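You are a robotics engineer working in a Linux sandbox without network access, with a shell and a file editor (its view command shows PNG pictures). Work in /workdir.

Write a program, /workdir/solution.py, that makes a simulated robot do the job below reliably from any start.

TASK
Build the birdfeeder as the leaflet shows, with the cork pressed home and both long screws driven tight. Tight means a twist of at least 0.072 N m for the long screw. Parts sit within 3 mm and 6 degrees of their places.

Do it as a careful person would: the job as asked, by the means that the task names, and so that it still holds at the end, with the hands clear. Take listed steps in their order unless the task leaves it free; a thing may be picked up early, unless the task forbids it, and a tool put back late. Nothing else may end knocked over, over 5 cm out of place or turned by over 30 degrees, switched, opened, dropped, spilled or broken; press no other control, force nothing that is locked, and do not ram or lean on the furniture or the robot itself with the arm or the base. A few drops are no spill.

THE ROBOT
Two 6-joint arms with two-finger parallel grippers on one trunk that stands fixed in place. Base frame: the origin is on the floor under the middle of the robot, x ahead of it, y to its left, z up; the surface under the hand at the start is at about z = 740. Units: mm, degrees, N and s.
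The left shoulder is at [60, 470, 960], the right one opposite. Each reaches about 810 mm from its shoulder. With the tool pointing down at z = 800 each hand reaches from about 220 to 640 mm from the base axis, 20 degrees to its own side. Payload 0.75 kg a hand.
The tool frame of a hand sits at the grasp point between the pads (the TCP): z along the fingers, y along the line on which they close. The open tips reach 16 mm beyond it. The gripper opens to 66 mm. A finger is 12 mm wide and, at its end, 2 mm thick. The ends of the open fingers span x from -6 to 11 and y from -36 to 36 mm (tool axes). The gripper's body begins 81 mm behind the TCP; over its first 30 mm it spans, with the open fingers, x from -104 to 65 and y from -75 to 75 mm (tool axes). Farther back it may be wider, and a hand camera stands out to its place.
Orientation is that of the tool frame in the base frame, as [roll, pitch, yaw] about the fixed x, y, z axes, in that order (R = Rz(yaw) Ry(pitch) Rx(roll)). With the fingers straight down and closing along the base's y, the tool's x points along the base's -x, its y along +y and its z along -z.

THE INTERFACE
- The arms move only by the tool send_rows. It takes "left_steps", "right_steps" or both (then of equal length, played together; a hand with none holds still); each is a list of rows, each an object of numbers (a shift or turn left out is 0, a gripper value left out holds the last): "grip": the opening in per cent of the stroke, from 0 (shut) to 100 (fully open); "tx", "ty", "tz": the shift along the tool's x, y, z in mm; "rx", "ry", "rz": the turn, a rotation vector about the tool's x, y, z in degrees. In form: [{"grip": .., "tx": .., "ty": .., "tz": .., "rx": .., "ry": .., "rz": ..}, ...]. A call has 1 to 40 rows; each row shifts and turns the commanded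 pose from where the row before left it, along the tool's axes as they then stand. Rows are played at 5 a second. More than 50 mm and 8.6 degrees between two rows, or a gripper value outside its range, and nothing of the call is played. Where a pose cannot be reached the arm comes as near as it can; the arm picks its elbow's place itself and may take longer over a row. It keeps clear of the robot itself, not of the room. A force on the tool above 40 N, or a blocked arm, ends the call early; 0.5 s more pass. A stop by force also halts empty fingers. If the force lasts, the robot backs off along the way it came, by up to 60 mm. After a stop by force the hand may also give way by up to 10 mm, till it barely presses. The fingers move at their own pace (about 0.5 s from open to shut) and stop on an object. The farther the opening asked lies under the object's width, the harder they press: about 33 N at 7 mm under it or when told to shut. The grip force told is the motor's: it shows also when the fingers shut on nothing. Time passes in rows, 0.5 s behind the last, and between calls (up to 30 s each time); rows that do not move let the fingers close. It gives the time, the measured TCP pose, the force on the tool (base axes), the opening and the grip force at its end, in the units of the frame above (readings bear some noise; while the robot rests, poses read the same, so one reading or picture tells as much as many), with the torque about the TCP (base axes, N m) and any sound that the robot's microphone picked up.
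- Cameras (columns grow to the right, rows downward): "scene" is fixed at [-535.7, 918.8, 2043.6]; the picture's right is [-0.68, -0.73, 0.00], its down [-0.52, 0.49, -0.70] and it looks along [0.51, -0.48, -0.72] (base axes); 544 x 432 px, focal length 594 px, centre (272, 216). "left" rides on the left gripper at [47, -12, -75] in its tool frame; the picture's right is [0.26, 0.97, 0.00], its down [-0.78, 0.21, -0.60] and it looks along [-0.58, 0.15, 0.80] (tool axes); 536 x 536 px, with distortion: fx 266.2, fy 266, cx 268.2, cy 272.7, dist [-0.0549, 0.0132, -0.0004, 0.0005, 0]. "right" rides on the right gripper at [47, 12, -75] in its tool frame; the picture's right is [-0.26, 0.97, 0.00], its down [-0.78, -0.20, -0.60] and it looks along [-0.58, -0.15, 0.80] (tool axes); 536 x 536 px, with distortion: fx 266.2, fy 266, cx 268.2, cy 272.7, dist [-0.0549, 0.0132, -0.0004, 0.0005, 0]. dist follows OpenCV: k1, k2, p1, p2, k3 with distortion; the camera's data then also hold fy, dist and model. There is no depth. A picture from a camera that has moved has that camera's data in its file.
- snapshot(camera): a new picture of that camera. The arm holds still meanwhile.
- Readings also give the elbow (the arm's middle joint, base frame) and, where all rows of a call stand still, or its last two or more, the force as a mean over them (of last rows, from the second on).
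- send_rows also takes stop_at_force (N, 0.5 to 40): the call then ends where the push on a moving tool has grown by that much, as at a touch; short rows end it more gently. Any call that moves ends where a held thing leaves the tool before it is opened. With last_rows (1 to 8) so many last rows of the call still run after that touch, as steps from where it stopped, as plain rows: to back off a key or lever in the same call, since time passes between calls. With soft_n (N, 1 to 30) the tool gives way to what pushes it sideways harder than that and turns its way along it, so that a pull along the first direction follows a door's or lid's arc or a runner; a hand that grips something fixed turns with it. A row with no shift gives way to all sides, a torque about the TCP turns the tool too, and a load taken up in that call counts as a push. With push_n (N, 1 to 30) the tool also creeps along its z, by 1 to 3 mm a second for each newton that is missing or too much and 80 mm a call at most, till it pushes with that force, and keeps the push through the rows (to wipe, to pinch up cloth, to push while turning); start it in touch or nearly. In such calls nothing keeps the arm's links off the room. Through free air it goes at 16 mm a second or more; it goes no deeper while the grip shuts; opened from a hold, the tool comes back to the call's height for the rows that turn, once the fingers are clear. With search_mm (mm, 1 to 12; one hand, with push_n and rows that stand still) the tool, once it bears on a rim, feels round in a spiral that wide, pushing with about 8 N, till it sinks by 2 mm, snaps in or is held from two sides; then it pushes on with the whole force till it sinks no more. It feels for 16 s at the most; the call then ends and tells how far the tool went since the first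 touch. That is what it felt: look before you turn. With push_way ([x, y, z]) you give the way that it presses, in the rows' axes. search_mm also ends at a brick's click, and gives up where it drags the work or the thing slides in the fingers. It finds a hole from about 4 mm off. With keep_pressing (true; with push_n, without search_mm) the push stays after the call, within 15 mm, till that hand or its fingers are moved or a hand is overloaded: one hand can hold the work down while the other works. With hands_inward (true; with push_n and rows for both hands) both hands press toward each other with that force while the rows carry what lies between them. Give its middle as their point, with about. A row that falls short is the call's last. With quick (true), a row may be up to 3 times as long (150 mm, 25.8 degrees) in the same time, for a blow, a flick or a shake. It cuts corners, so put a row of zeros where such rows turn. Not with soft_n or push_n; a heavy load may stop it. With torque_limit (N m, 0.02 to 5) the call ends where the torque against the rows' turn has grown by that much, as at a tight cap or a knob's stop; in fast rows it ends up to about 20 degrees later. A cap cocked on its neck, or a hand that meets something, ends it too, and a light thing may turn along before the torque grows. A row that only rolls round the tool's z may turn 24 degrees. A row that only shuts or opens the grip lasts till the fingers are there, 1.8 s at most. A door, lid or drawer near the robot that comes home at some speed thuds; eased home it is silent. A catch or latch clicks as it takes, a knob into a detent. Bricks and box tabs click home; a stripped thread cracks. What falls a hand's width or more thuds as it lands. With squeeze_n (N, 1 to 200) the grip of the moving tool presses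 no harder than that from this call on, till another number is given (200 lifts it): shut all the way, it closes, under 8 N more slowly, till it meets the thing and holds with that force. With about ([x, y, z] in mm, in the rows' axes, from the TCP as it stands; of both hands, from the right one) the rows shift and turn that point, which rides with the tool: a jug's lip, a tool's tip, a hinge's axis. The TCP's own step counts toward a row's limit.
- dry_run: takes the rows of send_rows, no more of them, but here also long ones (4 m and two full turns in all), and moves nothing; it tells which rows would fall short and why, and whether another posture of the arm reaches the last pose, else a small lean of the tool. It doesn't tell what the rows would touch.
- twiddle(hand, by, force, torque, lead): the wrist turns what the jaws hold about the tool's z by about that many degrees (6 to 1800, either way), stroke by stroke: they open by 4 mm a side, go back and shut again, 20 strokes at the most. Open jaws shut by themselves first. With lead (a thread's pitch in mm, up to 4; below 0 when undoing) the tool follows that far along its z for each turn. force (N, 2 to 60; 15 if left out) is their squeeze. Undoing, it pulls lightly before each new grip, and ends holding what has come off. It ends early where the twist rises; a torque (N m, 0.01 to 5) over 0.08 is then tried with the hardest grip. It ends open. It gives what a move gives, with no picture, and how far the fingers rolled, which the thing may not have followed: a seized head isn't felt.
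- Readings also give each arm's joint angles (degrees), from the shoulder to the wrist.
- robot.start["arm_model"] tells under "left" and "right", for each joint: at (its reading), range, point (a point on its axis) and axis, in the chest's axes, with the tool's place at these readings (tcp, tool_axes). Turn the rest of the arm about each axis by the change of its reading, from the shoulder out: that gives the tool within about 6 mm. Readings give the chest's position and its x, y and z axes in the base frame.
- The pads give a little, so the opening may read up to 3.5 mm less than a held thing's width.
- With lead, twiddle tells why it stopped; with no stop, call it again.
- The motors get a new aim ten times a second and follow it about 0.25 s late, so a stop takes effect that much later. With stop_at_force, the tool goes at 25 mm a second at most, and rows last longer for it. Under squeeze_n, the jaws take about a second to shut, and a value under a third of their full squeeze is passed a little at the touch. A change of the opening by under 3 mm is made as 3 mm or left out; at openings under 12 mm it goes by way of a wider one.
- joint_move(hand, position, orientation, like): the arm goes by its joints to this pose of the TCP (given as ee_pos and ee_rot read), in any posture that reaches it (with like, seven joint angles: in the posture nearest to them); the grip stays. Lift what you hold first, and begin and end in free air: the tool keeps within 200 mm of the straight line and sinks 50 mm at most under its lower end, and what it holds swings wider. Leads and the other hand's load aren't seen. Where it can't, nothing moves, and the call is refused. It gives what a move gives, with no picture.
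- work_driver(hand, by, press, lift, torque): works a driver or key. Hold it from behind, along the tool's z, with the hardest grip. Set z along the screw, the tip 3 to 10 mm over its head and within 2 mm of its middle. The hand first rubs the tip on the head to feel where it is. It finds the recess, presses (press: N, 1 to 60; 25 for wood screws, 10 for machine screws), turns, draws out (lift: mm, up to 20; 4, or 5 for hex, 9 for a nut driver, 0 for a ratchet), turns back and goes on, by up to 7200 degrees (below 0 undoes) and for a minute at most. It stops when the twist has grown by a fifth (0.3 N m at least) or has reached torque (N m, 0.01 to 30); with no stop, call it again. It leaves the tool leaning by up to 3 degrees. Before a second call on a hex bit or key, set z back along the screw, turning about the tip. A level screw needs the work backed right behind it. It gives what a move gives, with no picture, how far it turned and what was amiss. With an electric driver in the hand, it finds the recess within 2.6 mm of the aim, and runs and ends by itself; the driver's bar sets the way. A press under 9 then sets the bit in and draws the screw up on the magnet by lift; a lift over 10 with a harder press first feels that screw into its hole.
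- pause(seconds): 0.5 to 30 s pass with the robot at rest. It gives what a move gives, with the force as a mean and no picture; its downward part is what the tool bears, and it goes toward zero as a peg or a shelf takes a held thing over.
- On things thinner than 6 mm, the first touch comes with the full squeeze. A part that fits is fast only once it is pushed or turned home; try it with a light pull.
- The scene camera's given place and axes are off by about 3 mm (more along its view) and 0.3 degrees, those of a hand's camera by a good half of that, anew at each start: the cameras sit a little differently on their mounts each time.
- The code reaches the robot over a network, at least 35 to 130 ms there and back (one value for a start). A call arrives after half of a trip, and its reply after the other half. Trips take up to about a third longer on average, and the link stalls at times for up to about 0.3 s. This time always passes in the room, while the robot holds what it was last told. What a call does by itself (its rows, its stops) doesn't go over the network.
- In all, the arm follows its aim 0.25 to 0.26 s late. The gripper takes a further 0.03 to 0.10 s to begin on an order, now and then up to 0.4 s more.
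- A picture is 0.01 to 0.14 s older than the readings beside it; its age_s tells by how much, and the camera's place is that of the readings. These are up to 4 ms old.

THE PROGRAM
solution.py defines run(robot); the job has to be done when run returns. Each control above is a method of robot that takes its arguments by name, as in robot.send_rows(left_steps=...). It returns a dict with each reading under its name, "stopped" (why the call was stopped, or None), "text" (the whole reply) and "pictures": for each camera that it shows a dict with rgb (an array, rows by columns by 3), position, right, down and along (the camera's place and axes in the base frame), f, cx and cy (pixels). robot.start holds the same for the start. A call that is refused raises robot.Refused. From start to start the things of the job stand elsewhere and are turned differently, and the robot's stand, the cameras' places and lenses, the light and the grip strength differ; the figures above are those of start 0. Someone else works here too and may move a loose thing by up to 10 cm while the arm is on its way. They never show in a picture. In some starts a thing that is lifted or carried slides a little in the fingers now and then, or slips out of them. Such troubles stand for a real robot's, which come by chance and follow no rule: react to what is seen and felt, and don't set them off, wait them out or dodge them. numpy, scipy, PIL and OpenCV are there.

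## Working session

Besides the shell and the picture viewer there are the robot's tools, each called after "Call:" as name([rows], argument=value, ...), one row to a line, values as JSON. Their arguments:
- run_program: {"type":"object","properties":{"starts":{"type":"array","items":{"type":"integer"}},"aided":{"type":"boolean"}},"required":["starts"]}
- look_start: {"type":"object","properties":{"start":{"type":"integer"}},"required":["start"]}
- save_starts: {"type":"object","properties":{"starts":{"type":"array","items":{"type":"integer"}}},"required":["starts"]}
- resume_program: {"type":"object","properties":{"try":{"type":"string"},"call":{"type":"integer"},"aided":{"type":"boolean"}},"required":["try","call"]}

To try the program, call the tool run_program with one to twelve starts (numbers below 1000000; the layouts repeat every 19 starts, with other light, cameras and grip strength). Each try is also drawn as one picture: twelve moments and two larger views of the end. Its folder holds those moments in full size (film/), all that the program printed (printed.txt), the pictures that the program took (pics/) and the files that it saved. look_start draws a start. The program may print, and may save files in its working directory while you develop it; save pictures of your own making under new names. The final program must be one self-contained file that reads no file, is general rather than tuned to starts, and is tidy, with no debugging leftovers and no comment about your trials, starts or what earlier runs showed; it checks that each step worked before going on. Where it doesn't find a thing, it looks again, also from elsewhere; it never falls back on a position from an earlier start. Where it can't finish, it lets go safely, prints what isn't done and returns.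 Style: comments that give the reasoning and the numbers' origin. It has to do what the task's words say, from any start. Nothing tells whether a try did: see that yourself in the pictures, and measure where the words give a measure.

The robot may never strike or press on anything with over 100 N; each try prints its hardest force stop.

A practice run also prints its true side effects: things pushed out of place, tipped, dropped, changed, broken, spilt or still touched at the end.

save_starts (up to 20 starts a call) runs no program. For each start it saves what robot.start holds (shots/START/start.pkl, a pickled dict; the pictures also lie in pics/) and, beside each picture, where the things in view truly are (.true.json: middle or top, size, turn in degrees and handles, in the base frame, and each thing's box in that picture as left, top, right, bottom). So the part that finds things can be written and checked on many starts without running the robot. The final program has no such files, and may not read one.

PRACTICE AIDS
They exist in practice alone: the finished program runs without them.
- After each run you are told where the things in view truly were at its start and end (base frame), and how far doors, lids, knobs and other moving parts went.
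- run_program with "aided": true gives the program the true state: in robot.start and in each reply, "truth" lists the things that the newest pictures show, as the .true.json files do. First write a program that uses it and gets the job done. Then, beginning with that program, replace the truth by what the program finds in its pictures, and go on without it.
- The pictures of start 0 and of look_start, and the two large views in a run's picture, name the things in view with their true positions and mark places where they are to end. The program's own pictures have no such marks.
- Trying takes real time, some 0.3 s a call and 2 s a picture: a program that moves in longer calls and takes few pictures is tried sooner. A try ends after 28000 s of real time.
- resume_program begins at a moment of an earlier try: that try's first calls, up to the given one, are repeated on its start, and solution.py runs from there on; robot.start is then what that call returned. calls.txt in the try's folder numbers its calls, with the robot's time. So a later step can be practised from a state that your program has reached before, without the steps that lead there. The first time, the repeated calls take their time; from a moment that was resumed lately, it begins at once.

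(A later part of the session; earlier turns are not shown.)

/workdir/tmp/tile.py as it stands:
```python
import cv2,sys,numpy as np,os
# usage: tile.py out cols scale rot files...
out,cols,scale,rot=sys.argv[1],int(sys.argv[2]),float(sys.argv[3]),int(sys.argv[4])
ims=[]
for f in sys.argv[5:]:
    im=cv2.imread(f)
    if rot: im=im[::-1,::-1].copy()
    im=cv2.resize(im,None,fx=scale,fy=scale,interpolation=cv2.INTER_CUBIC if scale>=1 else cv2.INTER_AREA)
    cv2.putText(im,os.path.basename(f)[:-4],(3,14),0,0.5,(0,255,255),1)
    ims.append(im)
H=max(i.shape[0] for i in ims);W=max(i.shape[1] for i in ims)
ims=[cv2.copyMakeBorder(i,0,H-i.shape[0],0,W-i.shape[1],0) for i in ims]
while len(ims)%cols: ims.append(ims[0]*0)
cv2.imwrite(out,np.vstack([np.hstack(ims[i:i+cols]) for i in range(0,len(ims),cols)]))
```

View /workdir/tmp/a.png

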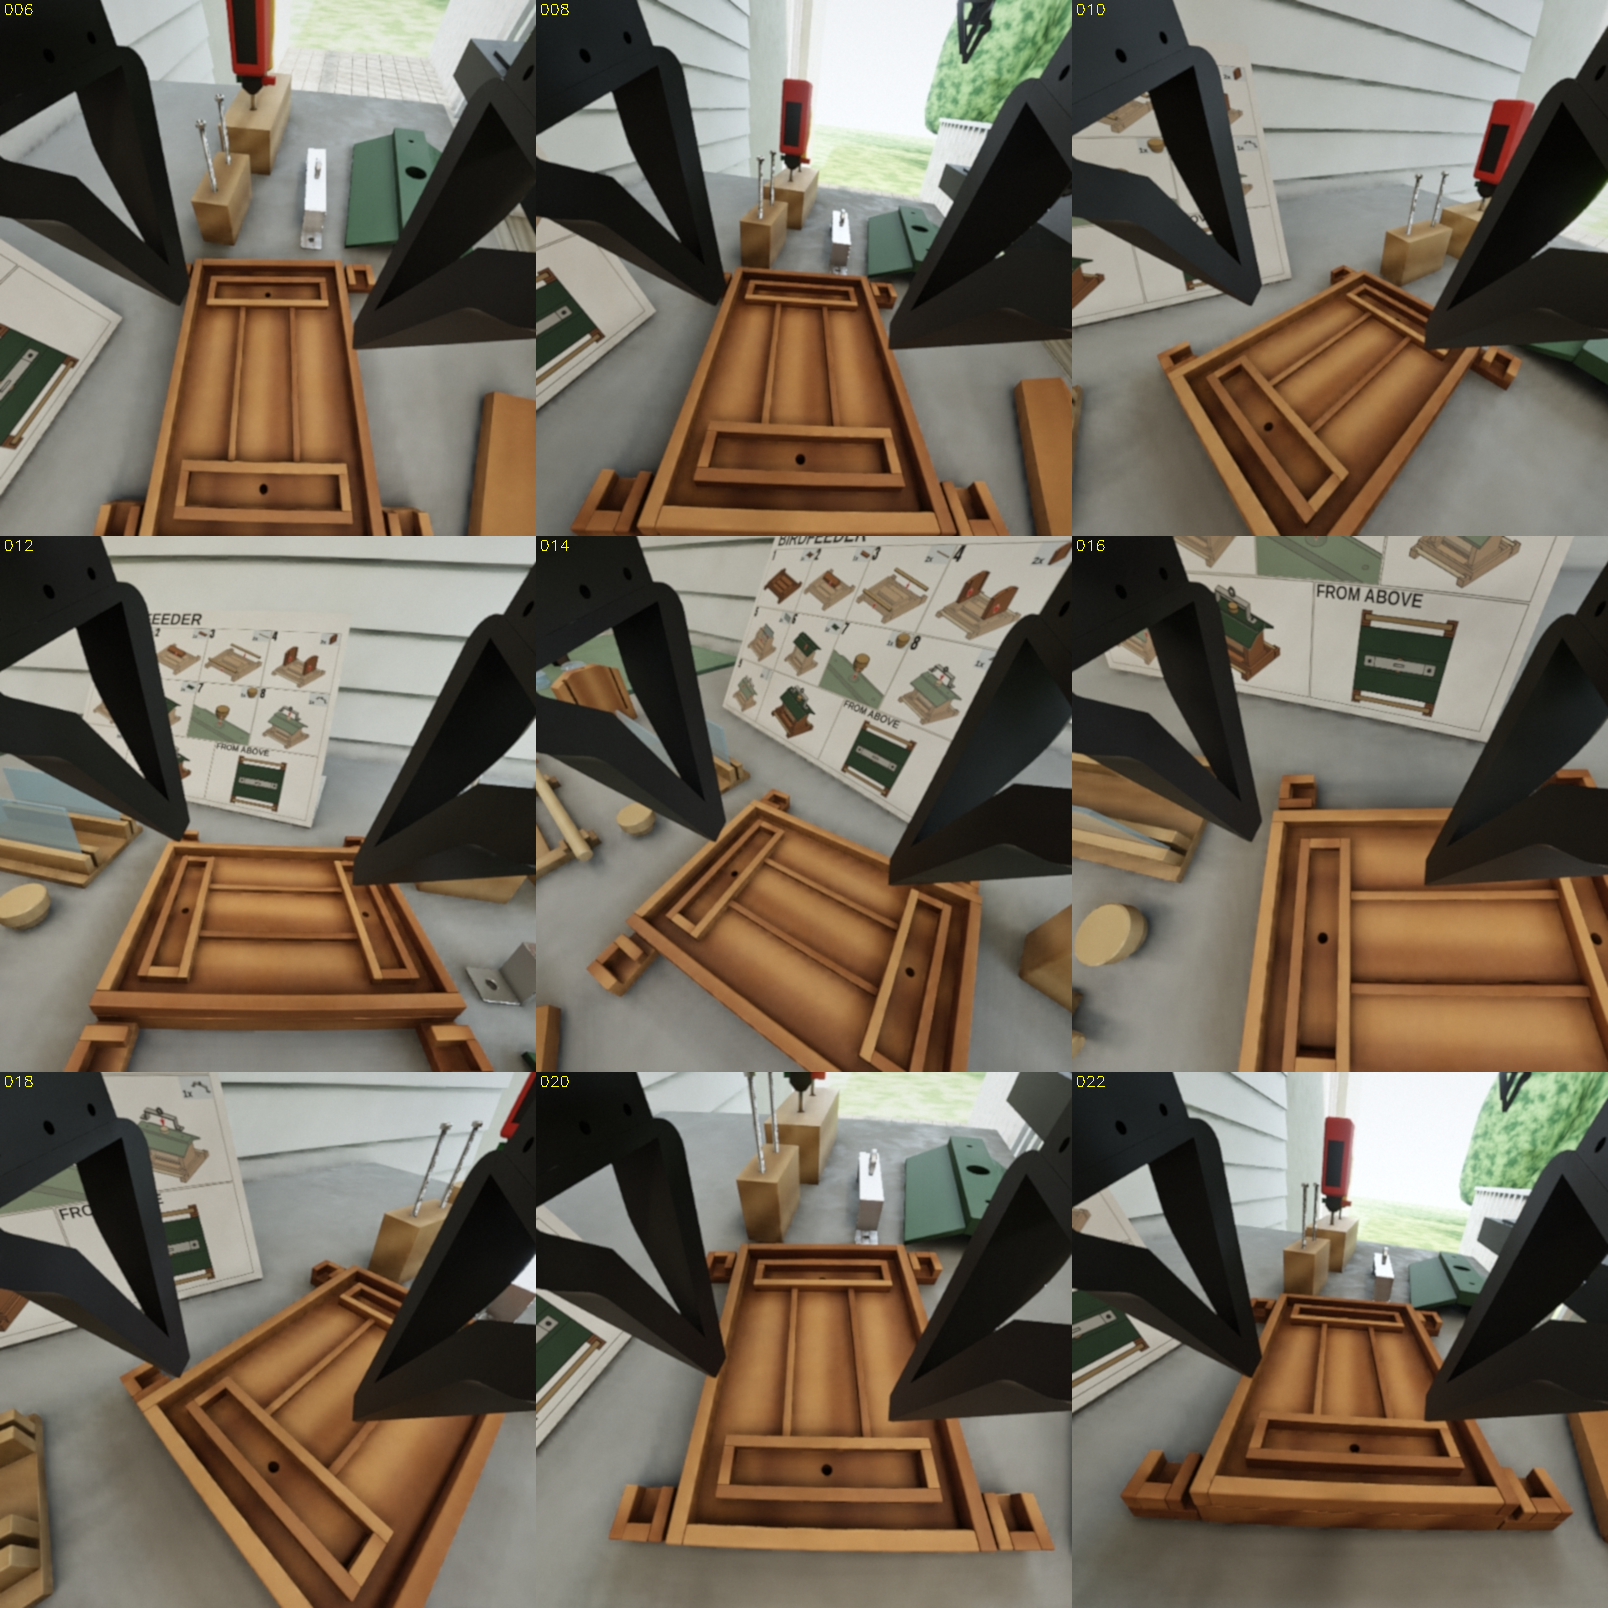

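```bash
cd /workdir/runs/004_start5/p; python3 /workdir/tmp/tile.py /workdir/tmp/a.png 3 1 1 050.png 052.png 054.png 064.png 066.png 070.png 074.png 076.png 080.png;  python3 /workdir/tmp/tile.py /workdir/tmp/b.png 3 1 1 086.png 096.png 100.png 106.png 108.png 112.png 118.png 121.png 123.png
```

```text
(no output)
```

View /workdir/tmp/a.png

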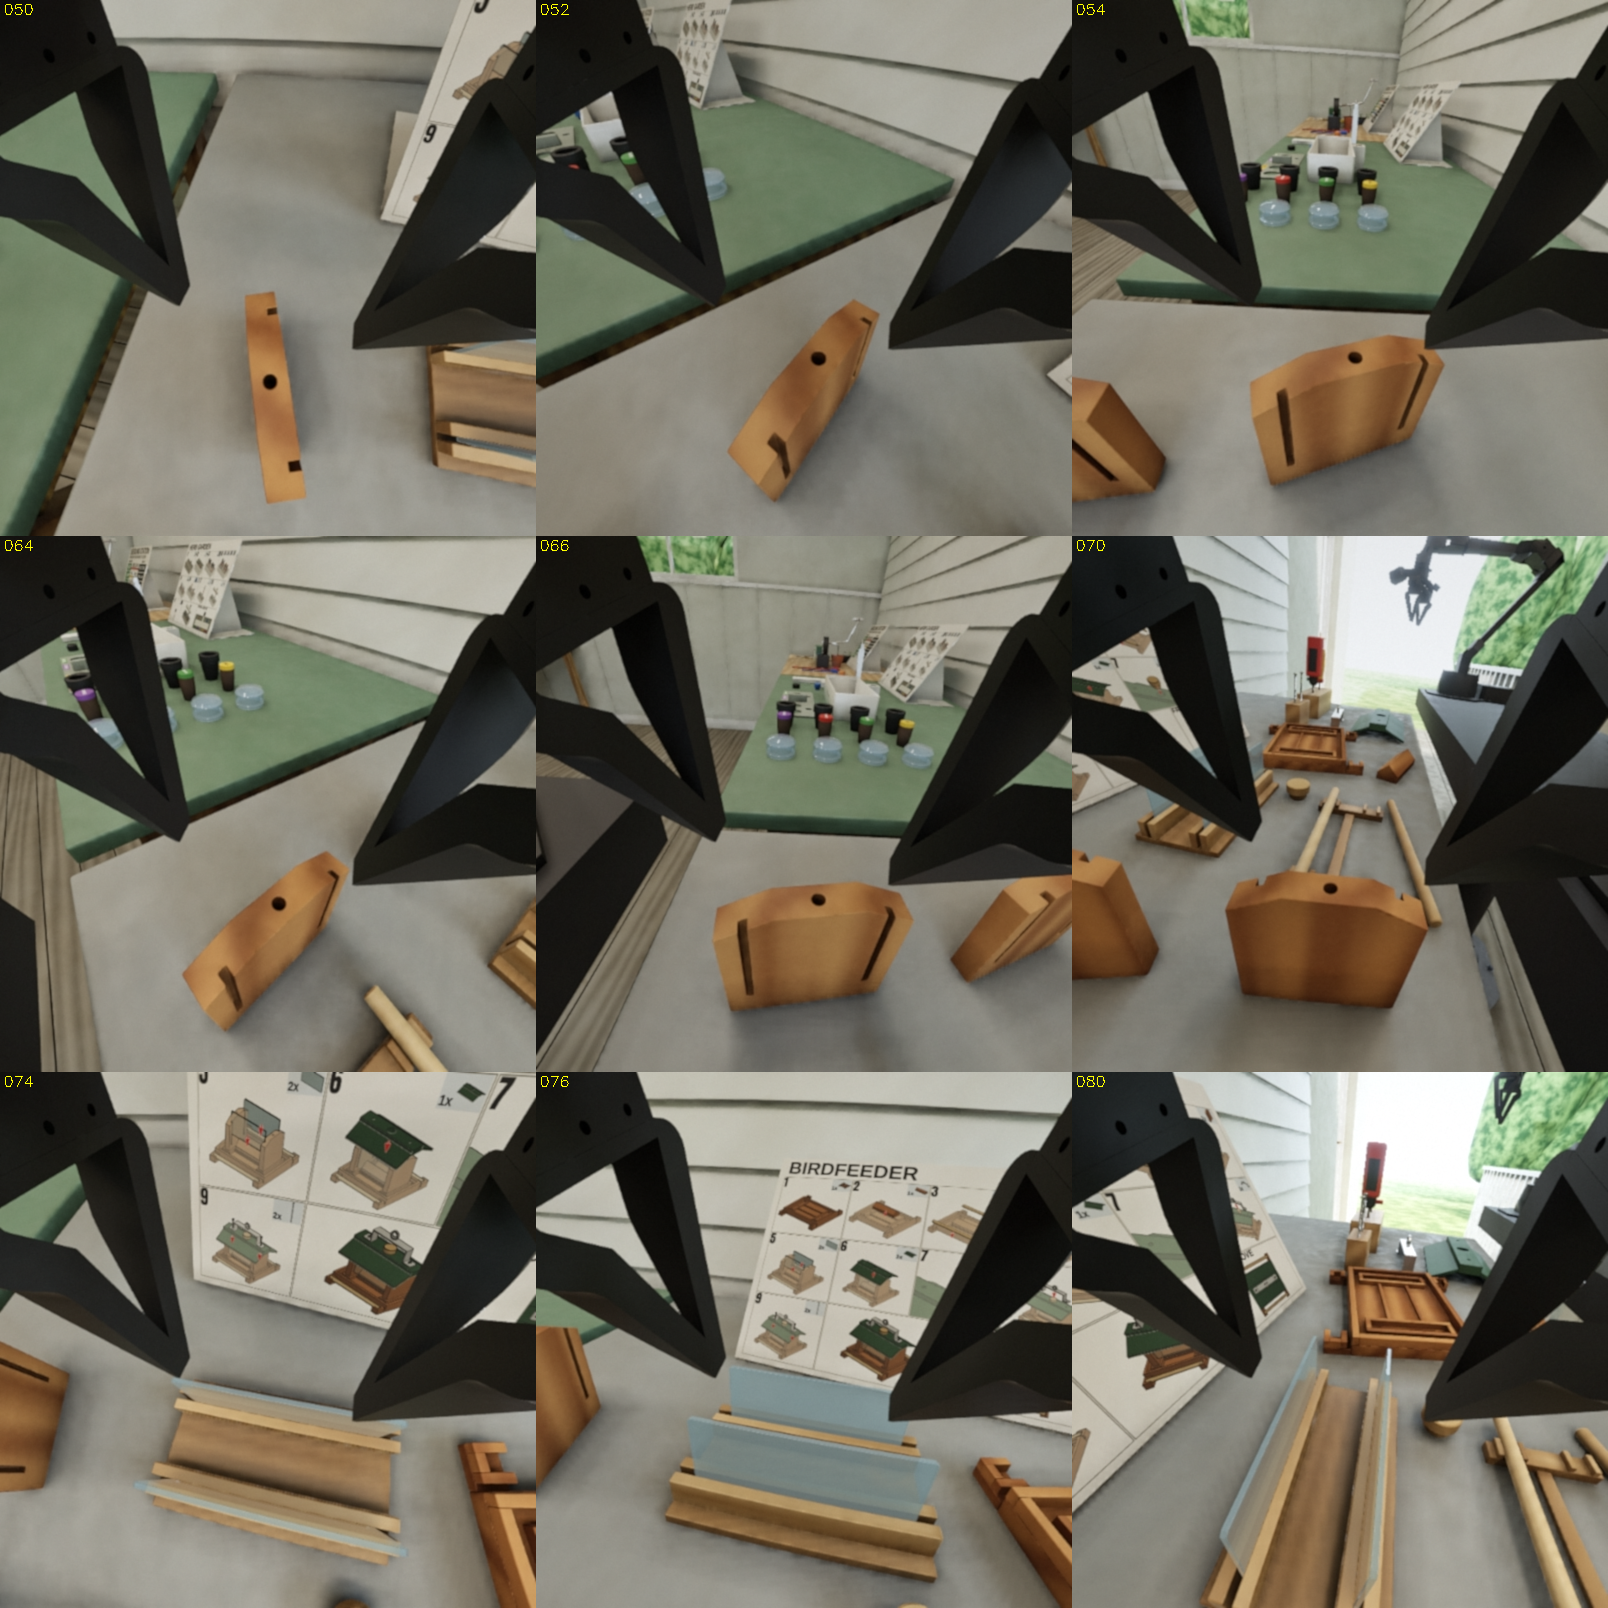

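View /workdir/tmp/b.png

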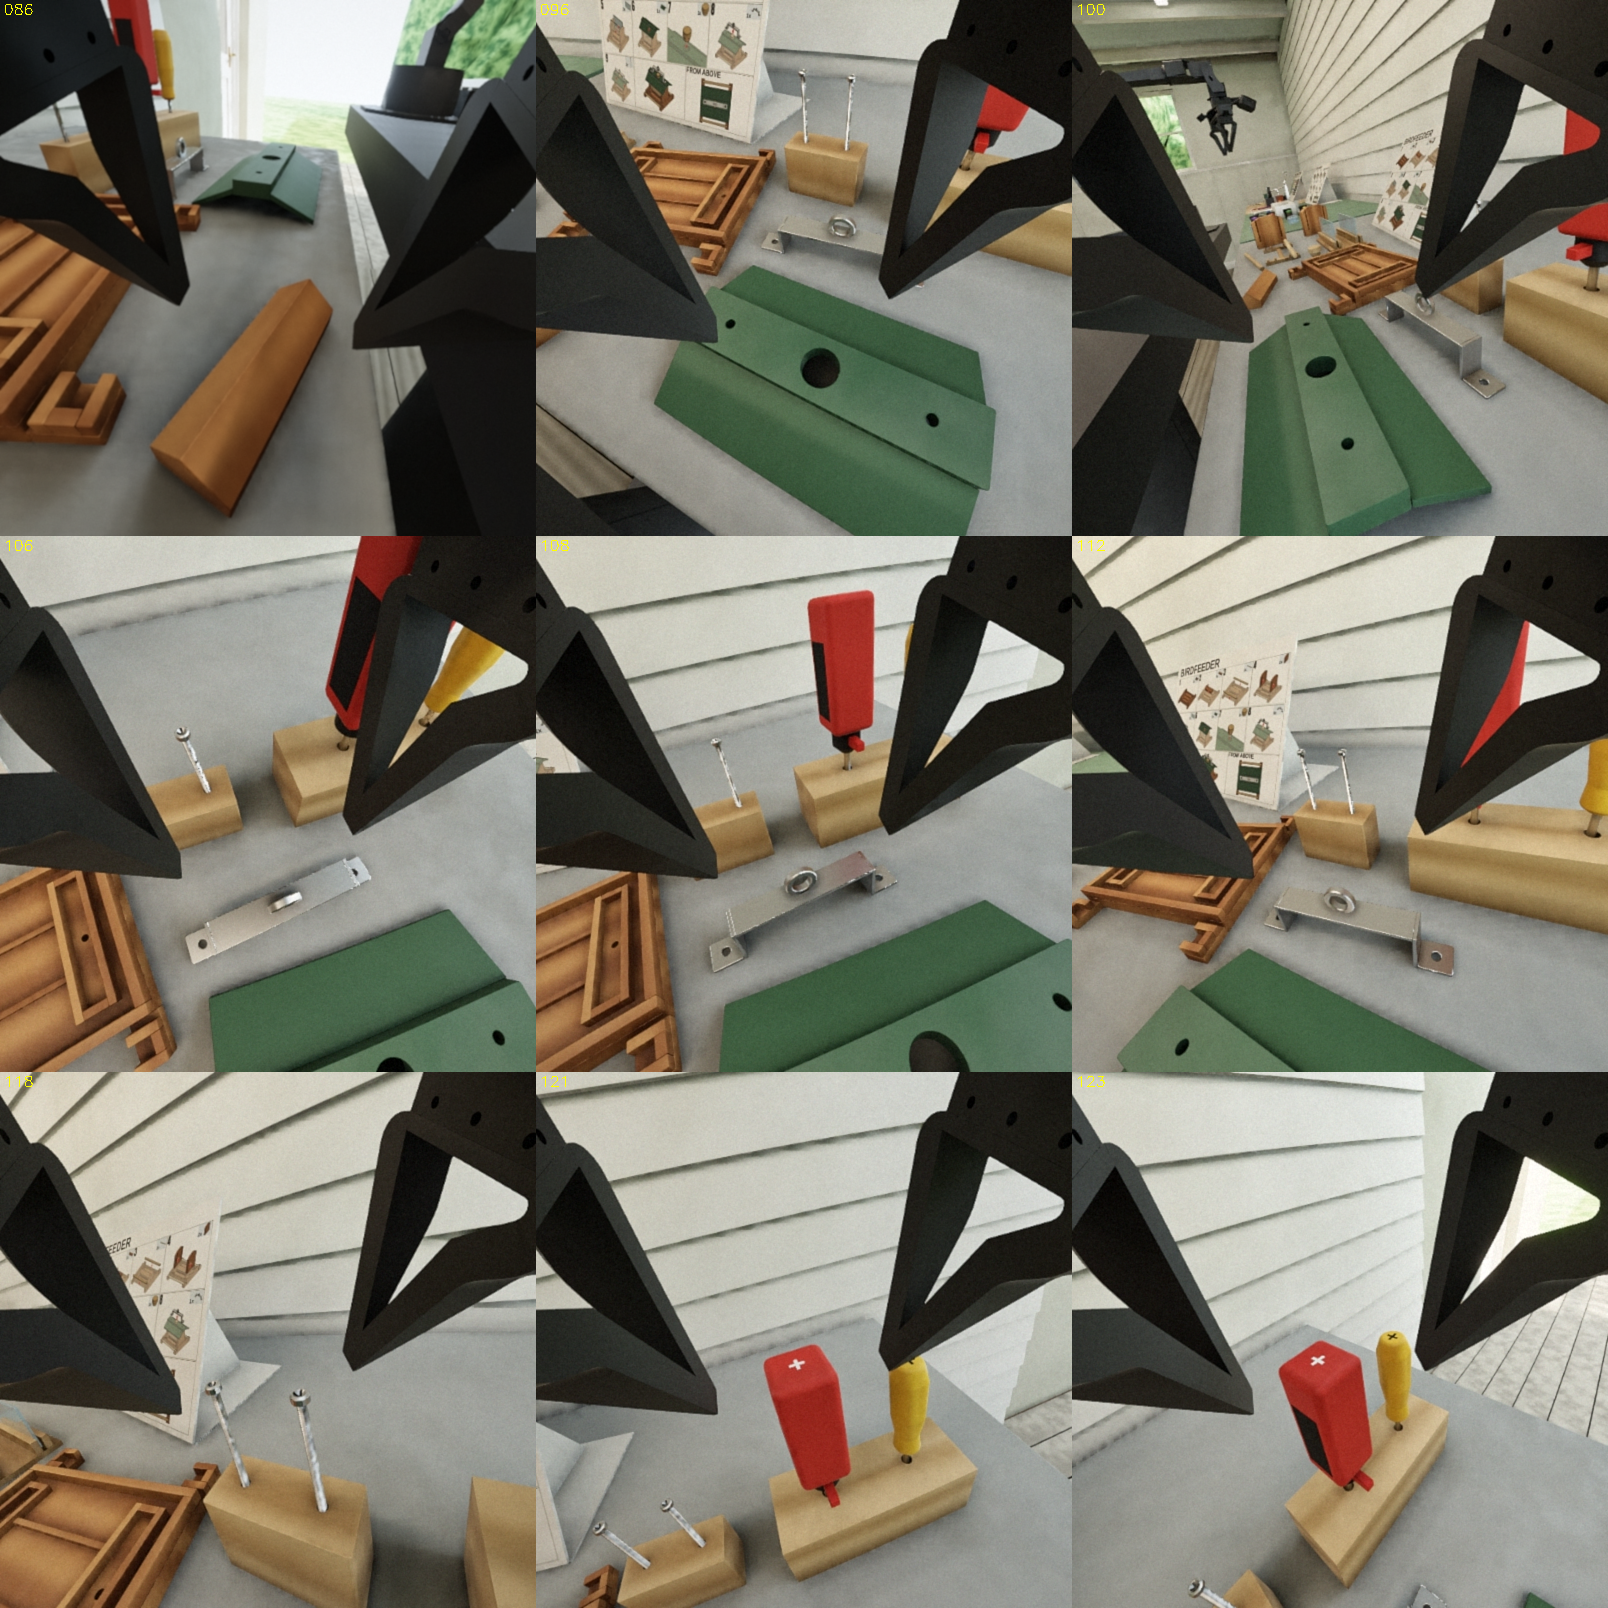

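```bash
cd /workdir; cat > tmp/crop.py <<'E'
import cv2,sys,numpy as np
# crop.py out scale  file x0 y0 x1 y1 [file x0 ...]   (picture shown unrotated, ticks in px)
out=sys.argv[1];s=int(sys.argv[2]);a=sys.argv[3:];ims=[]
for i in range(0,len(a),5):
    im=cv2.imread(a[i]);x0,y0,x1,y1=map(int,a[i+1:i+5])
    c=cv2.resize(im[y0:y1,x0:x1],None,fx=s,fy=s,interpolation=cv2.INTER_CUBIC)
    for x in range((x0+19)//20*20,x1,20):
        X=int((x-x0+.5)*s);cv2.line(c,(X,0),(X,6),(255,255,0));cv2.putText(c,str(x),(X-12,18),0,.4,(255,255,0))
        for y in range((y0+19)//20*20,y1,20): cv2.circle(c,(X,int((y-y0+.5)*s)),1,(255,255,0),-1)
    for y in range((y0+19)//20*20,y1,20):
        Y=int((y-y0+.5)*s);cv2.putText(c,str(y),(2,Y+4),0,.4,(255,255,0))
    ims.append(c)
W=max(i.shape[1] for i in ims)
cv2.imwrite(out,np.vstack([cv2.copyMakeBorder(i,0,4,0,W-i.shape[1],0) for i in ims]))
E
P=runs/004_start5/p; python3 tmp/crop.py tmp/a.png 3 $P/020.png 0 40 480 380 $P/022.png 20 60 500 220
```

```text
(no output)
```

View /workdir/tmp/a.png

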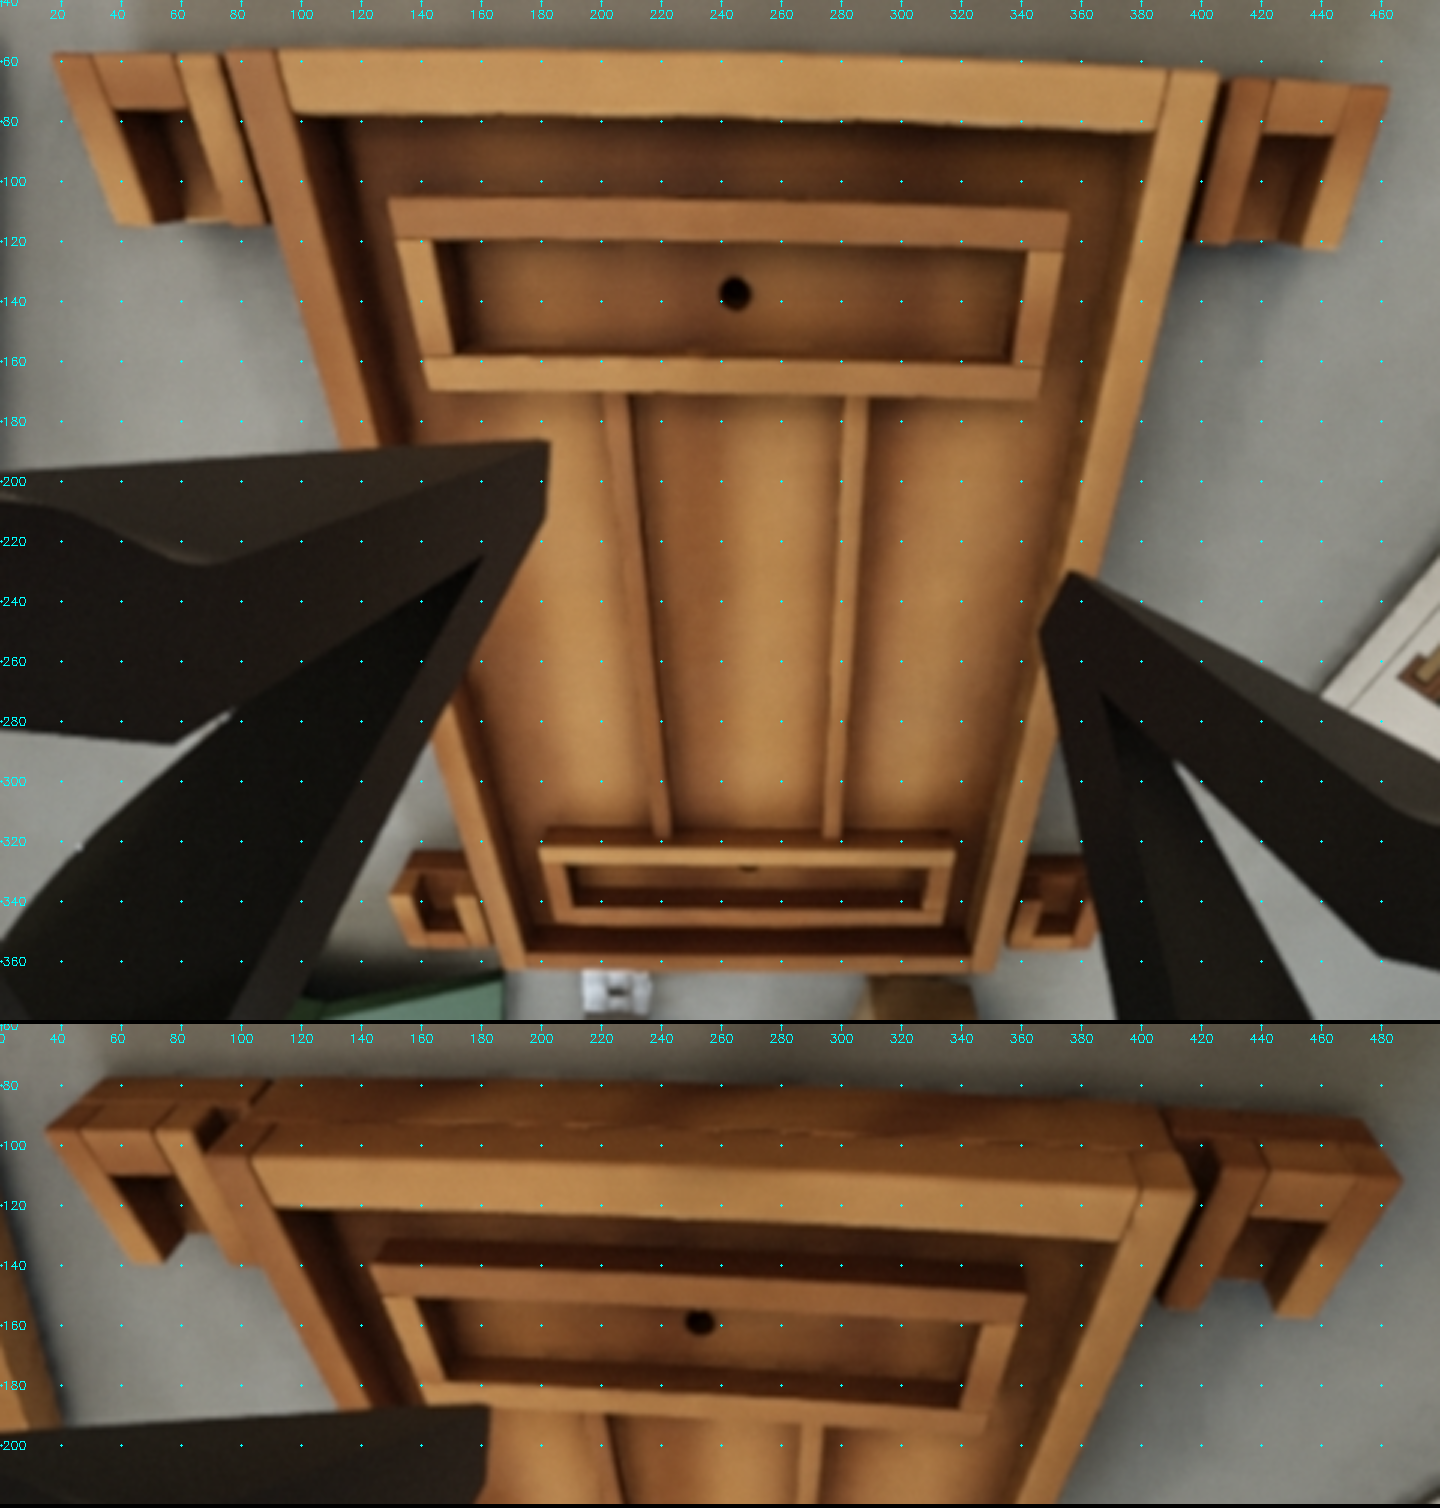

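```bash
mkdir -p /workdir/src; cd /workdir; cat > src/a_geom.py <<'E'
import math

import cv2
import numpy as np
from scipy.spatial.transform import Rotation

# ----------------------------------------------------------------------------
# Poses: 4 x 4 matrices in mm. A twist is (shift in mm, rotation vector in rad).
# ----------------------------------------------------------------------------
DEG = math.pi / 180
EX, EY, EZ = np.eye(3)


def turn(axis, degrees):
    return cv2.Rodrigues(np.asarray(axis, float) * degrees * DEG)[0]


def pose(at=(0, 0, 0), axes=None):
    result = np.eye(4)
    result[:3, 3] = at
    if axes is not None:
        result[:3, :3] = axes
    return result


def flat(x, y, z, yaw=0.0):
    """An upright pose."""
    return pose((x, y, z), turn(EZ, yaw))


def inv(T):
    return pose(-T[:3, :3].T @ T[:3, 3], T[:3, :3].T)


def apply(T, points):
    return np.asarray(points, float) @ T[:3, :3].T + T[:3, 3]


def from_twist(twist):
    twist = np.asarray(twist, float)
    return pose(twist[:3], cv2.Rodrigues(twist[3:].copy())[0])


def to_twist(T):
    return np.r_[T[:3, 3], Rotation.from_matrix(T[:3, :3]).as_rotvec()]


def skew(v):
    return np.array([[0, -v[2], v[1]], [v[2], 0, -v[0]], [-v[1], v[0], 0]])


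def adjoint(T):
    """Carries a twist in T's own frame over to the frame that T is given in."""
    A = np.zeros((6, 6))
    A[:3, :3] = A[3:, 3:] = T[:3, :3]
    A[:3, 3:] = skew(T[:3, 3]) @ T[:3, :3]
    return A


def unit(v):
    v = np.asarray(v, float)
    return v / np.maximum(np.linalg.norm(v, axis=-1, keepdims=True), 1e-9)


def wrap(degrees, period=360.0):
    return (degrees + period / 2) % period - period / 2


def heading(v):
    return math.degrees(math.atan2(v[1], v[0]))


def yaw_of(T):
    return heading(T[:3, 0])


def angle_between(a, b):
    return math.degrees(math.acos(np.clip(unit(a) @ unit(b), -1, 1)))


def spread(mm, degrees):
    """Six standard deviations of a twist."""
    return np.r_[np.broadcast_to(mm, 3), np.broadcast_to(degrees, 3) * DEG]


E
cat > src/b_shape.py <<'E'
# ----------------------------------------------------------------------------
# Shapes: convex prisms, whose creases a picture shows as edges.
# ----------------------------------------------------------------------------
class Prism:
    """A convex outline drawn out along an axis; the outline's coordinates are the two next axes."""

    def __init__(self, outline, axis, low, high, sharp=True):
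        outline = np.asarray(outline, float)
        n = len(outline)
        self.sharp = sharp
        self.corners = np.roll(np.vstack([np.c_[np.full(n, end), outline] for end in (low, high)]), axis, 1)
        side = np.roll(outline, -1, 0) - outline
        out = unit(np.c_[side[:, 1], -side[:, 0]])
        out *= np.sign(out[0] @ (outline[0] - outline.mean(0)))
        up = math.copysign(1, high - low)
        self.normals = np.roll(np.vstack([np.c_[np.zeros(n), out], [-up, 0, 0], [up, 0, 0]]), axis, 1)
        self.offsets = (self.normals @ self.corners.T).max(1)
        # Each crease: its two corners and its two faces.
        self.creases = [c for i in range(n) for c in (
            (i, (i + 1) % n, i, n), (n + i, n + (i + 1) % n, i, n + 1), (i, n + i, i, (i - 1) % n))]


def box(x0, x1, y0, y1, z0, z1, sharp=True):
    return Prism([(x0, y0), (x1, y0), (x1, y1), (x0, y1)], 2, z0, z1, sharp)


def drum(radius, axis, low, high):
    """A cylinder, only to hide what is behind it; its edges are given as rings and rods."""
    a = np.arange(8) * math.pi / 4
    return Prism(0.97 * radius * np.c_[np.cos(a), np.sin(a)], axis, low, high, sharp=False)


class Shape:
    """rings: (centre, normal of the face, radius, is a hole); rods: (end, end, radius, radius);
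    lines: (end, end, normal, normal) for creases that no prism has."""

    def __init__(self, prisms, rings=(), rods=(), lines=(), step=3.0, skip=None):
        self.prisms, self.rings, self.rods, self.step = prisms, rings, rods, step
        self.corners = np.vstack([p.corners for p in prisms])
        most = max(len(p.offsets) for p in prisms)
        self.normals = np.array([np.resize(p.normals, (most, 3)) for p in prisms])
        self.offsets = np.array([np.resize(p.offsets, most) for p in prisms])
        self.lines = [(p.corners[a], p.corners[b], p.normals[f], p.normals[g])
                      for p in prisms if p.sharp for a, b, f, g in p.creases]
        own = len(self.lines)
        self.lines += [tuple(np.array(line, float)) for line in lines]
        rows = []
        for k, (a, b, n1, n2) in enumerate(self.lines):
            length = np.linalg.norm(b - a)
            count = max(1, round((length - 2) / step))
            for t in (1 + (np.arange(count) + 0.5) / count * (length - 2)) / length:
                rows.append(np.r_[a + t * (b - a), (b - a) / length, n1, n2, k, t])
        for k, (centre, normal, radius, hole) in enumerate(rings, len(self.lines)):
            u = unit(np.cross(normal, EX if abs(normal[0]) < 0.9 else EY))
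            v = np.cross(normal, u)
            for t in np.linspace(0, 2 * math.pi, max(12, int(2 * math.pi * radius / step)), endpoint=False):
                out = u * math.cos(t) + v * math.sin(t)
                rows.append(np.r_[centre + radius * out, np.cross(normal, out), normal, normal if hole else out, k, t])
        rows = np.array(rows).reshape(-1, 14)
        point, n1, n2 = rows[:, :3], rows[:, 6:9], rows[:, 9:12]
        # Where prisms abut there is no crease: the space just outside a face is then filled.
        buried = np.zeros(len(rows), bool)
        for a, b in ((n1, n2), (n2, n1)):
            buried |= self.holds(point + 0.3 * a - 0.3 * unit(b - a * (a * b).sum(1, keepdims=True)))
        buried &= rows[:, 12] < own
        if skip:
            buried |= skip(*point.T)
        self.samples = rows[~buried]

    def holds(self, points, margin=0.0):
        """Which points lie in the shape, grown by the margin."""
        return (np.einsum('pfk,nk->npf', self.normals, points) < self.offsets + margin).all(2).any(1)

    def hides(self, eye, points, margin=-0.15):
        """Which points the shape, grown by the margin, hides from the eye; all in the shape's frame."""
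        room = (self.offsets + margin - self.normals @ eye).astype(np.float32)
        rate = ((points - eye).astype(np.float32) @ self.normals.reshape(-1, 3).T.astype(np.float32))
        rate = rate.reshape((len(points),) + room.shape)
        with np.errstate(divide='ignore', invalid='ignore'):
            t = room / rate
        enter = np.where(rate < 0, t, 0).max(2)
        leave = np.where(rate >= 0, t, 1).min(2)
        return (np.maximum(enter, 0) < np.minimum(leave, 1)).any(1)

    def edges(self, eye):
        """Edge samples facing the eye, as rows of point, tangent, two normals, line number, parameter."""
        rows = self.samples
        sight = unit(eye - rows[:, :3])
        facing = np.maximum((sight * rows[:, 6:9]).sum(1), (sight * rows[:, 9:12]).sum(1))
        found = [rows[facing > 0.05]]
        for k, (a, b, ra, rb) in enumerate(self.rods):
            a, b = np.array(a, float), np.array(b, float)
            count = max(2, round(np.linalg.norm(b - a) / self.step))
            t = ((np.arange(count) + 0.5) / count)[:, None]
            axis, radius = unit(b - a), ra + t * (rb - ra)
            toward = eye - a - ((eye - a) @ axis) * axis
            # The outline is where the surface's normal stands square to the line of sight.
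            cos = (ra + (rb - ra) * ((eye - a) @ axis) / np.linalg.norm(b - a)) / np.linalg.norm(toward)
            if abs(cos) < 0.9:
                for side in (-1, 1):
                    out = cos * unit(toward) + side * math.sqrt(1 - cos ** 2) * np.cross(axis, unit(toward))
                    fixed = np.r_[unit(b - a + (rb - ra) * out), out, out, -1 - 2 * k - (side > 0)]
                    found.append(np.c_[a + t * (b - a) + radius * out, np.tile(fixed, (count, 1)), t])
        return np.vstack(found)


E
cat > dev/m0.py <<'E'
import sys,pickle
exec(open('/workdir/src/a_geom.py').read()); exec(open('/workdir/src/b_shape.py').read())
L=pickle.load(open('/workdir/runs/004_start5/log.pkl','rb'))
def K(p): return np.array([[p['f'],0,p['cx']],[0,p.get('fy',p['f']),p['cy']],[0,0,1]])
p=L[20][2]['pictures']['left']
obj=np.array([[-110,-80,28],[-110,80,28],[110,-80,28],[110,80,28],[-110,-107.5,28],[-110,107.5,28]],float)
img=np.array([[76,57],[406,63],[168,362],[351,363],[17,57],[462,68]],float)
ok,r,t=cv2.solvePnP(obj,img,K(p),p['dist'],flags=cv2.SOLVEPNP_IPPE)
print(cv2.projectPoints(obj,r,t,K(p),p['dist'])[0].reshape(-1,2)-img)
T=pose(t.ravel(),cv2.Rodrigues(r)[0]); C=inv(T)
W=flat(443,48,740,-79)@C
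Cr=pose(p['position'],np.c_[p['right'],p['down'],p['along']])
print(W,Cr,to_twist(inv(Cr)@W)*[1,1,1,57.3,57.3,57.3])
def bp(u,v,z):
    d=C[:3,:3]@np.r_[cv2.undistortPoints(np.array([[[u,v]]],float),K(p),p['dist']).ravel(),1]
    return np.round(C[:3,3]+d*(z-C[2,3])/d[2],1)
for n,u,v in [('rim in',98,78),('rim in',384,83),('sock out',129,105),('sock out',356,110),('sock out',143,169),('sock',346,172),('sock in',143,119.5),('in',342,123),('in',151,157),('in',337,161),('farsock',179,322),('fs',318,323),('fs',185,347),('fs',314,348),('hole',244.5,137),('rail',202,172),('rail',209,172),('rail',282,173),('rail',289,173),('railfar',217,318),('rf',223,318),('rf',274,319),('rf',280,319),('cr',38,114),('cr',50,114),('cr',37,76),('cr',62,76),('cr',72,58),('cr',445,123),('cr',433,122),('cr',420,84),('cr',444,85)]:
    print(n,[bp(u,v,z)[:2] for z in (14,18,24,28)])
E
python3 dev/m0.py
```

```text
[[-133.14073253  119.17911237]
 [-313.03914582  355.93872162]
 [ 186.63674699 -228.20833734]
 [ -10.23112117  -49.18151386]
 [-129.56181565   35.26322711]
 [-354.44223712  373.12374747]]
[[ 2.30680166e-01  8.08653766e-01  5.41170719e-01  3.50454638e+02]
 [-8.51052808e-01  4.37292826e-01 -2.90661490e-01  7.52154666e+01]
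 [-4.71694582e-01 -3.93515019e-01  7.89081841e-01  6.10496174e+02]
 [ 0.00000000e+00  0.00000000e+00  0.00000000e+00  1.00000000e+00]] [[ 9.635e-01  2.230e-01  1.484e-01  4.322e+02]
 [ 2.677e-01 -7.818e-01 -5.631e-01  1.483e+02]
 [-9.500e-03  5.823e-01 -8.129e-01  9.174e+02]
 [ 0.000e+00  0.000e+00  0.000e+00  1.000e+00]] [ -95.41079983 -139.80182529  278.50500885 -105.39582884  -79.14909963
  -78.61643232]
rim in [array([ -43.3, -109.9]), array([ -43.2, -110.6]), array([ -43.2, -111.6]), array([ -43.2, -112.3])]
rim in [array([ 118.8, -109.1]), array([ 123.4, -109.8]), array([ 130.2, -110.8]), array([ 134.8, -111.4])]
sock out [array([ -34.2, -100. ]), array([ -33.9, -100.4]), array([ -33.5, -101. ]), array([ -33.2, -101.4])]
sock out [array([ 96.1, -94.2]), array([100. , -94.4]), array([105.9, -94.8]), array([109.8, -95. ])]
sock out [array([-35.1, -73.8]), array([-34.8, -73.5]), array([-34.4, -73. ]), array([-34.2, -72.7])]
sock [array([ 90.8, -57.2]), array([ 94.5, -56.4]), array([100.2, -55.2]), array([104. , -54.4])]
sock in [array([-29.9, -94.2]), array([-29.5, -94.5]), array([-28.9, -94.8]), array([-28.5, -95. ])]
in [array([ 85. , -87.2]), array([ 88.6, -87.2]), array([ 94. , -87.3]), array([ 97.6, -87.4])]
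in [array([-30.3, -78.6]), array([-29.9, -78.4]), array([-29.3, -78.1]), array([-28.9, -77.9])]
in [array([ 82.3, -65. ]), array([ 85.9, -64.5]), array([ 91.2, -63.6]), array([ 94.7, -63. ])]
farsock [array([-37.8,  15.7]), array([-37.6,  18.6]), array([-37.4,  22.8]), array([-37.2,  25.6])]
fs [array([70.6, 64.4]), array([73.8, 68.6]), array([78.6, 74.8]), array([81.8, 79. ])]
fs [array([-38.6,  36.4]), array([-38.4,  39.8]), array([-38.2,  44.9]), array([-38. ,  48.3])]
fs [array([67.1, 91.9]), array([70.2, 96.9]), array([ 74.9, 104.3]), array([ 78. , 109.2])]
hole [array([ 18.2, -83.4]), array([ 19.9, -83.3]), array([ 22.5, -83.2]), array([ 24.3, -83.2])]
rail [array([ -7.4, -68.8]), array([ -6.4, -68.4]), array([ -4.8, -67.7]), array([ -3.8, -67.2])]
rail [array([ -3.7, -68.4]), array([ -2.6, -67.9]), array([ -0.9, -67.2]), array([  0.2, -66.7])]
rail [array([ 40.2, -62.4]), array([ 42.6, -61.8]), array([ 46.1, -60.8]), array([ 48.5, -60.1])]
rail [array([ 45.1, -61.8]), array([ 47.6, -61.2]), array([ 51.3, -60.2]), array([ 53.8, -59.5])]
railfar [array([-14.1,  22.6]), array([-13.2,  25.7]), array([-11.9,  30.2]), array([-11.1,  33.2])]
rf [array([-10.1,  24.3]), array([-9.1, 27.4]), array([-7.7, 32. ]), array([-6.7, 35.1])]
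rf [array([28.3, 41.7]), array([30.4, 45.2]), array([33.4, 50.6]), array([35.4, 54.1])]
rf [array([33.5, 43.9]), array([35.7, 47.5]), array([38.9, 52.9]), array([41.1, 56.6])]
cr [array([-67.7, -98.5]), array([-68.4, -98.9]), array([-69.4, -99.4]), array([-70. , -99.8])]
cr [array([-63.8, -98.3]), array([-64.4, -98.7]), array([-65.2, -99.2]), array([-65.7, -99.6])]
cr [array([ -63.5, -110.7]), array([ -64. , -111.4]), array([ -64.8, -112.4]), array([ -65.4, -113.1])]
cr [array([ -55.5, -110.7]), array([ -55.8, -111.4]), array([ -56.3, -112.4]), array([ -56.6, -113.1])]
cr [array([ -50.2, -116.3]), array([ -50.4, -117.2]), array([ -50.6, -118.5]), array([ -50.8, -119.3])]
cr [array([194.1, -83.9]), array([200.8, -83.8]), array([210.8, -83.7]), array([217.4, -83.7])]
cr [array([178., -85.]), array([184.2, -85. ]), array([193.5, -85. ]), array([199.7, -84.9])]
cr [array([ 155.1, -109.4]), array([ 160.7, -110.1]), array([ 169. , -111.1]), array([ 174.6, -111.7])]
cr [array([ 183.2, -109.5]), array([ 189.6, -110.1]), array([ 199.1, -111.1]), array([ 205.4, -111.8])]
```

```bash
cd /workdir; python3 - <<'E'
s=open('dev/m0.py').read()
s=s.replace("ok,r,t=cv2.solvePnP(obj,img,K(p),p['dist'],flags=cv2.SOLVEPNP_IPPE)","Cr=pose(p['position'],np.c_[p['right'],p['down'],p['along']]);T0=inv(Cr)@flat(443,48,740,-79)\nok,r,t=cv2.solvePnP(obj,img,K(p),p['dist'],cv2.Rodrigues(T0[:3,:3].copy())[0],T0[:3,3].copy().reshape(3,1),True)")
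s=s.replace("print(n,[bp(u,v,z)[:2] for z in (14,18,24,28)])","print(n,*[bp(u,v,z)[:2] for z in (14,18,24,28)])")
open('dev/m0.py','w').write(s)
E
python3 dev/m0.py
```

```text
[[ 1.31149977  1.121517  ]
 [ 3.47340375 -0.87226289]
 [-1.07282724  4.80290914]
 [-8.98173612 -2.29494609]
 [ 1.04502748  1.52076488]
 [-0.37760392 -3.50330027]]
[[ 9.78968948e-01  1.40383105e-01  1.48028314e-01  4.27998009e+02]
 [ 1.97520688e-01 -8.33766615e-01 -5.15576192e-01  1.35703380e+02]
 [ 5.10428801e-02  5.33971737e-01 -8.43960194e-01  9.26989463e+02]
 [ 0.00000000e+00  0.00000000e+00  0.00000000e+00  1.00000000e+00]] [[ 9.635e-01  2.230e-01  1.484e-01  4.322e+02]
 [ 2.677e-01 -7.818e-01 -5.631e-01  1.483e+02]
 [-9.500e-03  5.823e-01 -8.129e-01  9.174e+02]
 [ 0.000e+00  0.000e+00  0.000e+00  1.000e+00]] [-7.5118335  14.49493762 -1.32569301  3.20407509  0.57588234  5.35728171]
rim in [-103.3  -79.3] [-103.   -77.4] [-102.5  -74.6] [-102.2  -72.7]
rim in [-102.    74.8] [-101.7   73.1] [-101.3   70.6] [-100.9   68.9]
sock out [-90.7 -66. ] [-90.7 -64.4] [-90.6 -62.1] [-90.6 -60.5]
sock out [-88.6  61.2] [-88.6  59.8] [-88.6  57.8] [-88.6  56.4]
sock out [-56.6 -65.8] [-57.4 -64.3] [-58.5 -61.9] [-59.3 -60.3]
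sock [-54.   60.6] [-54.8  59.3] [-56.   57.3] [-56.9  55.9]
sock in [-83.5 -59.9] [-83.6 -58.4] [-83.8 -56.3] [-83.9 -54.9]
in [-81.7  54. ] [-81.9  52.8] [-82.2  51. ] [-82.3  49.8]
in [-63.5 -59.5] [-64.1 -58.1] [-64.9 -55.9] [-65.5 -54.5]
in [-60.6  53.9] [-61.3  52.7] [-62.3  50.9] [-62.9  49.7]
farsock [ 68.9 -64.9] [ 65.3 -63.4] [ 59.8 -61.1] [ 56.1 -59.5]
fs [74.7 56.4] [70.9 55.1] [65.2 53.2] [61.5 52. ]
fs [100.1 -64.9] [ 95.7 -63.4] [ 89.1 -61. ] [ 84.8 -59.5]
fs [107.   56.1] [102.5  54.9] [95.7 53. ] [91.2 51.7]
hole [-73.9  -3. ] [-74.3  -2.9] [-74.8  -2.7] [-75.1  -2.6]
rail [-54.3 -30. ] [-55.1 -29.2] [-56.3 -28.1] [-57.1 -27.4]
rail [-54.2 -25.6] [-55. -25.] [-56.2 -24.1] [-57.  -23.4]
rail [-53.3  19.8] [-54.1  19.4] [-55.4  18.7] [-56.2  18.3]
rail [-53.3  24.2] [-54.1  23.7] [-55.4  22.9] [-56.2  22.4]
railfar [ 65.4 -31.9] [ 61.8 -31.1] [ 56.5 -30. ] [ 52.9 -29.2]
rf [ 65.5 -26.8] [ 62.  -26.2] [ 56.6 -25.2] [ 53.  -24.5]
rf [68.3 17. ] [64.7 16.7] [59.2 16.1] [55.6 15.8]
rf [68.5 22.2] [64.9 21.8] [59.4 21.1] [55.8 20.6]
cr [ -87.3 -117.7] [ -87.3 -114.9] [ -87.4 -110.8] [ -87.4 -108. ]
cr [ -87.2 -111. ] [ -87.2 -108.4] [ -87.3 -104.5] [ -87.3 -101.9]
cr [-104.6 -110.8] [-104.2 -108.2] [-103.7 -104.3] [-103.3 -101.7]
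cr [-104.4  -97.8] [-104.1  -95.5] [-103.5  -92. ] [-103.2  -89.7]
cr [-111.9  -89.9] [-111.4  -87.8] [-110.6  -84.6] [-110.1  -82.5]
cr [-83.2 117.2] [-83.4 114.6] [-83.6 110.6] [-83.7 107.9]
cr [-83.6 109.5] [-83.7 107. ] [-83.9 103.3] [-84.  100.8]
cr [-102.2   95.7] [-101.9   93.5] [-101.4   90.3] [-101.1   88.1]
cr [-102.2  109.9] [-101.9  107.5] [-101.4  103.7] [-101.1  101.2]
```

```bash
cd /workdir; P=runs/004_start5/p; python3 tmp/crop.py tmp/a.png 3 $P/012.png 30 0 490 250 $P/014.png 70 0 500 290
```

```text
(no output)
```

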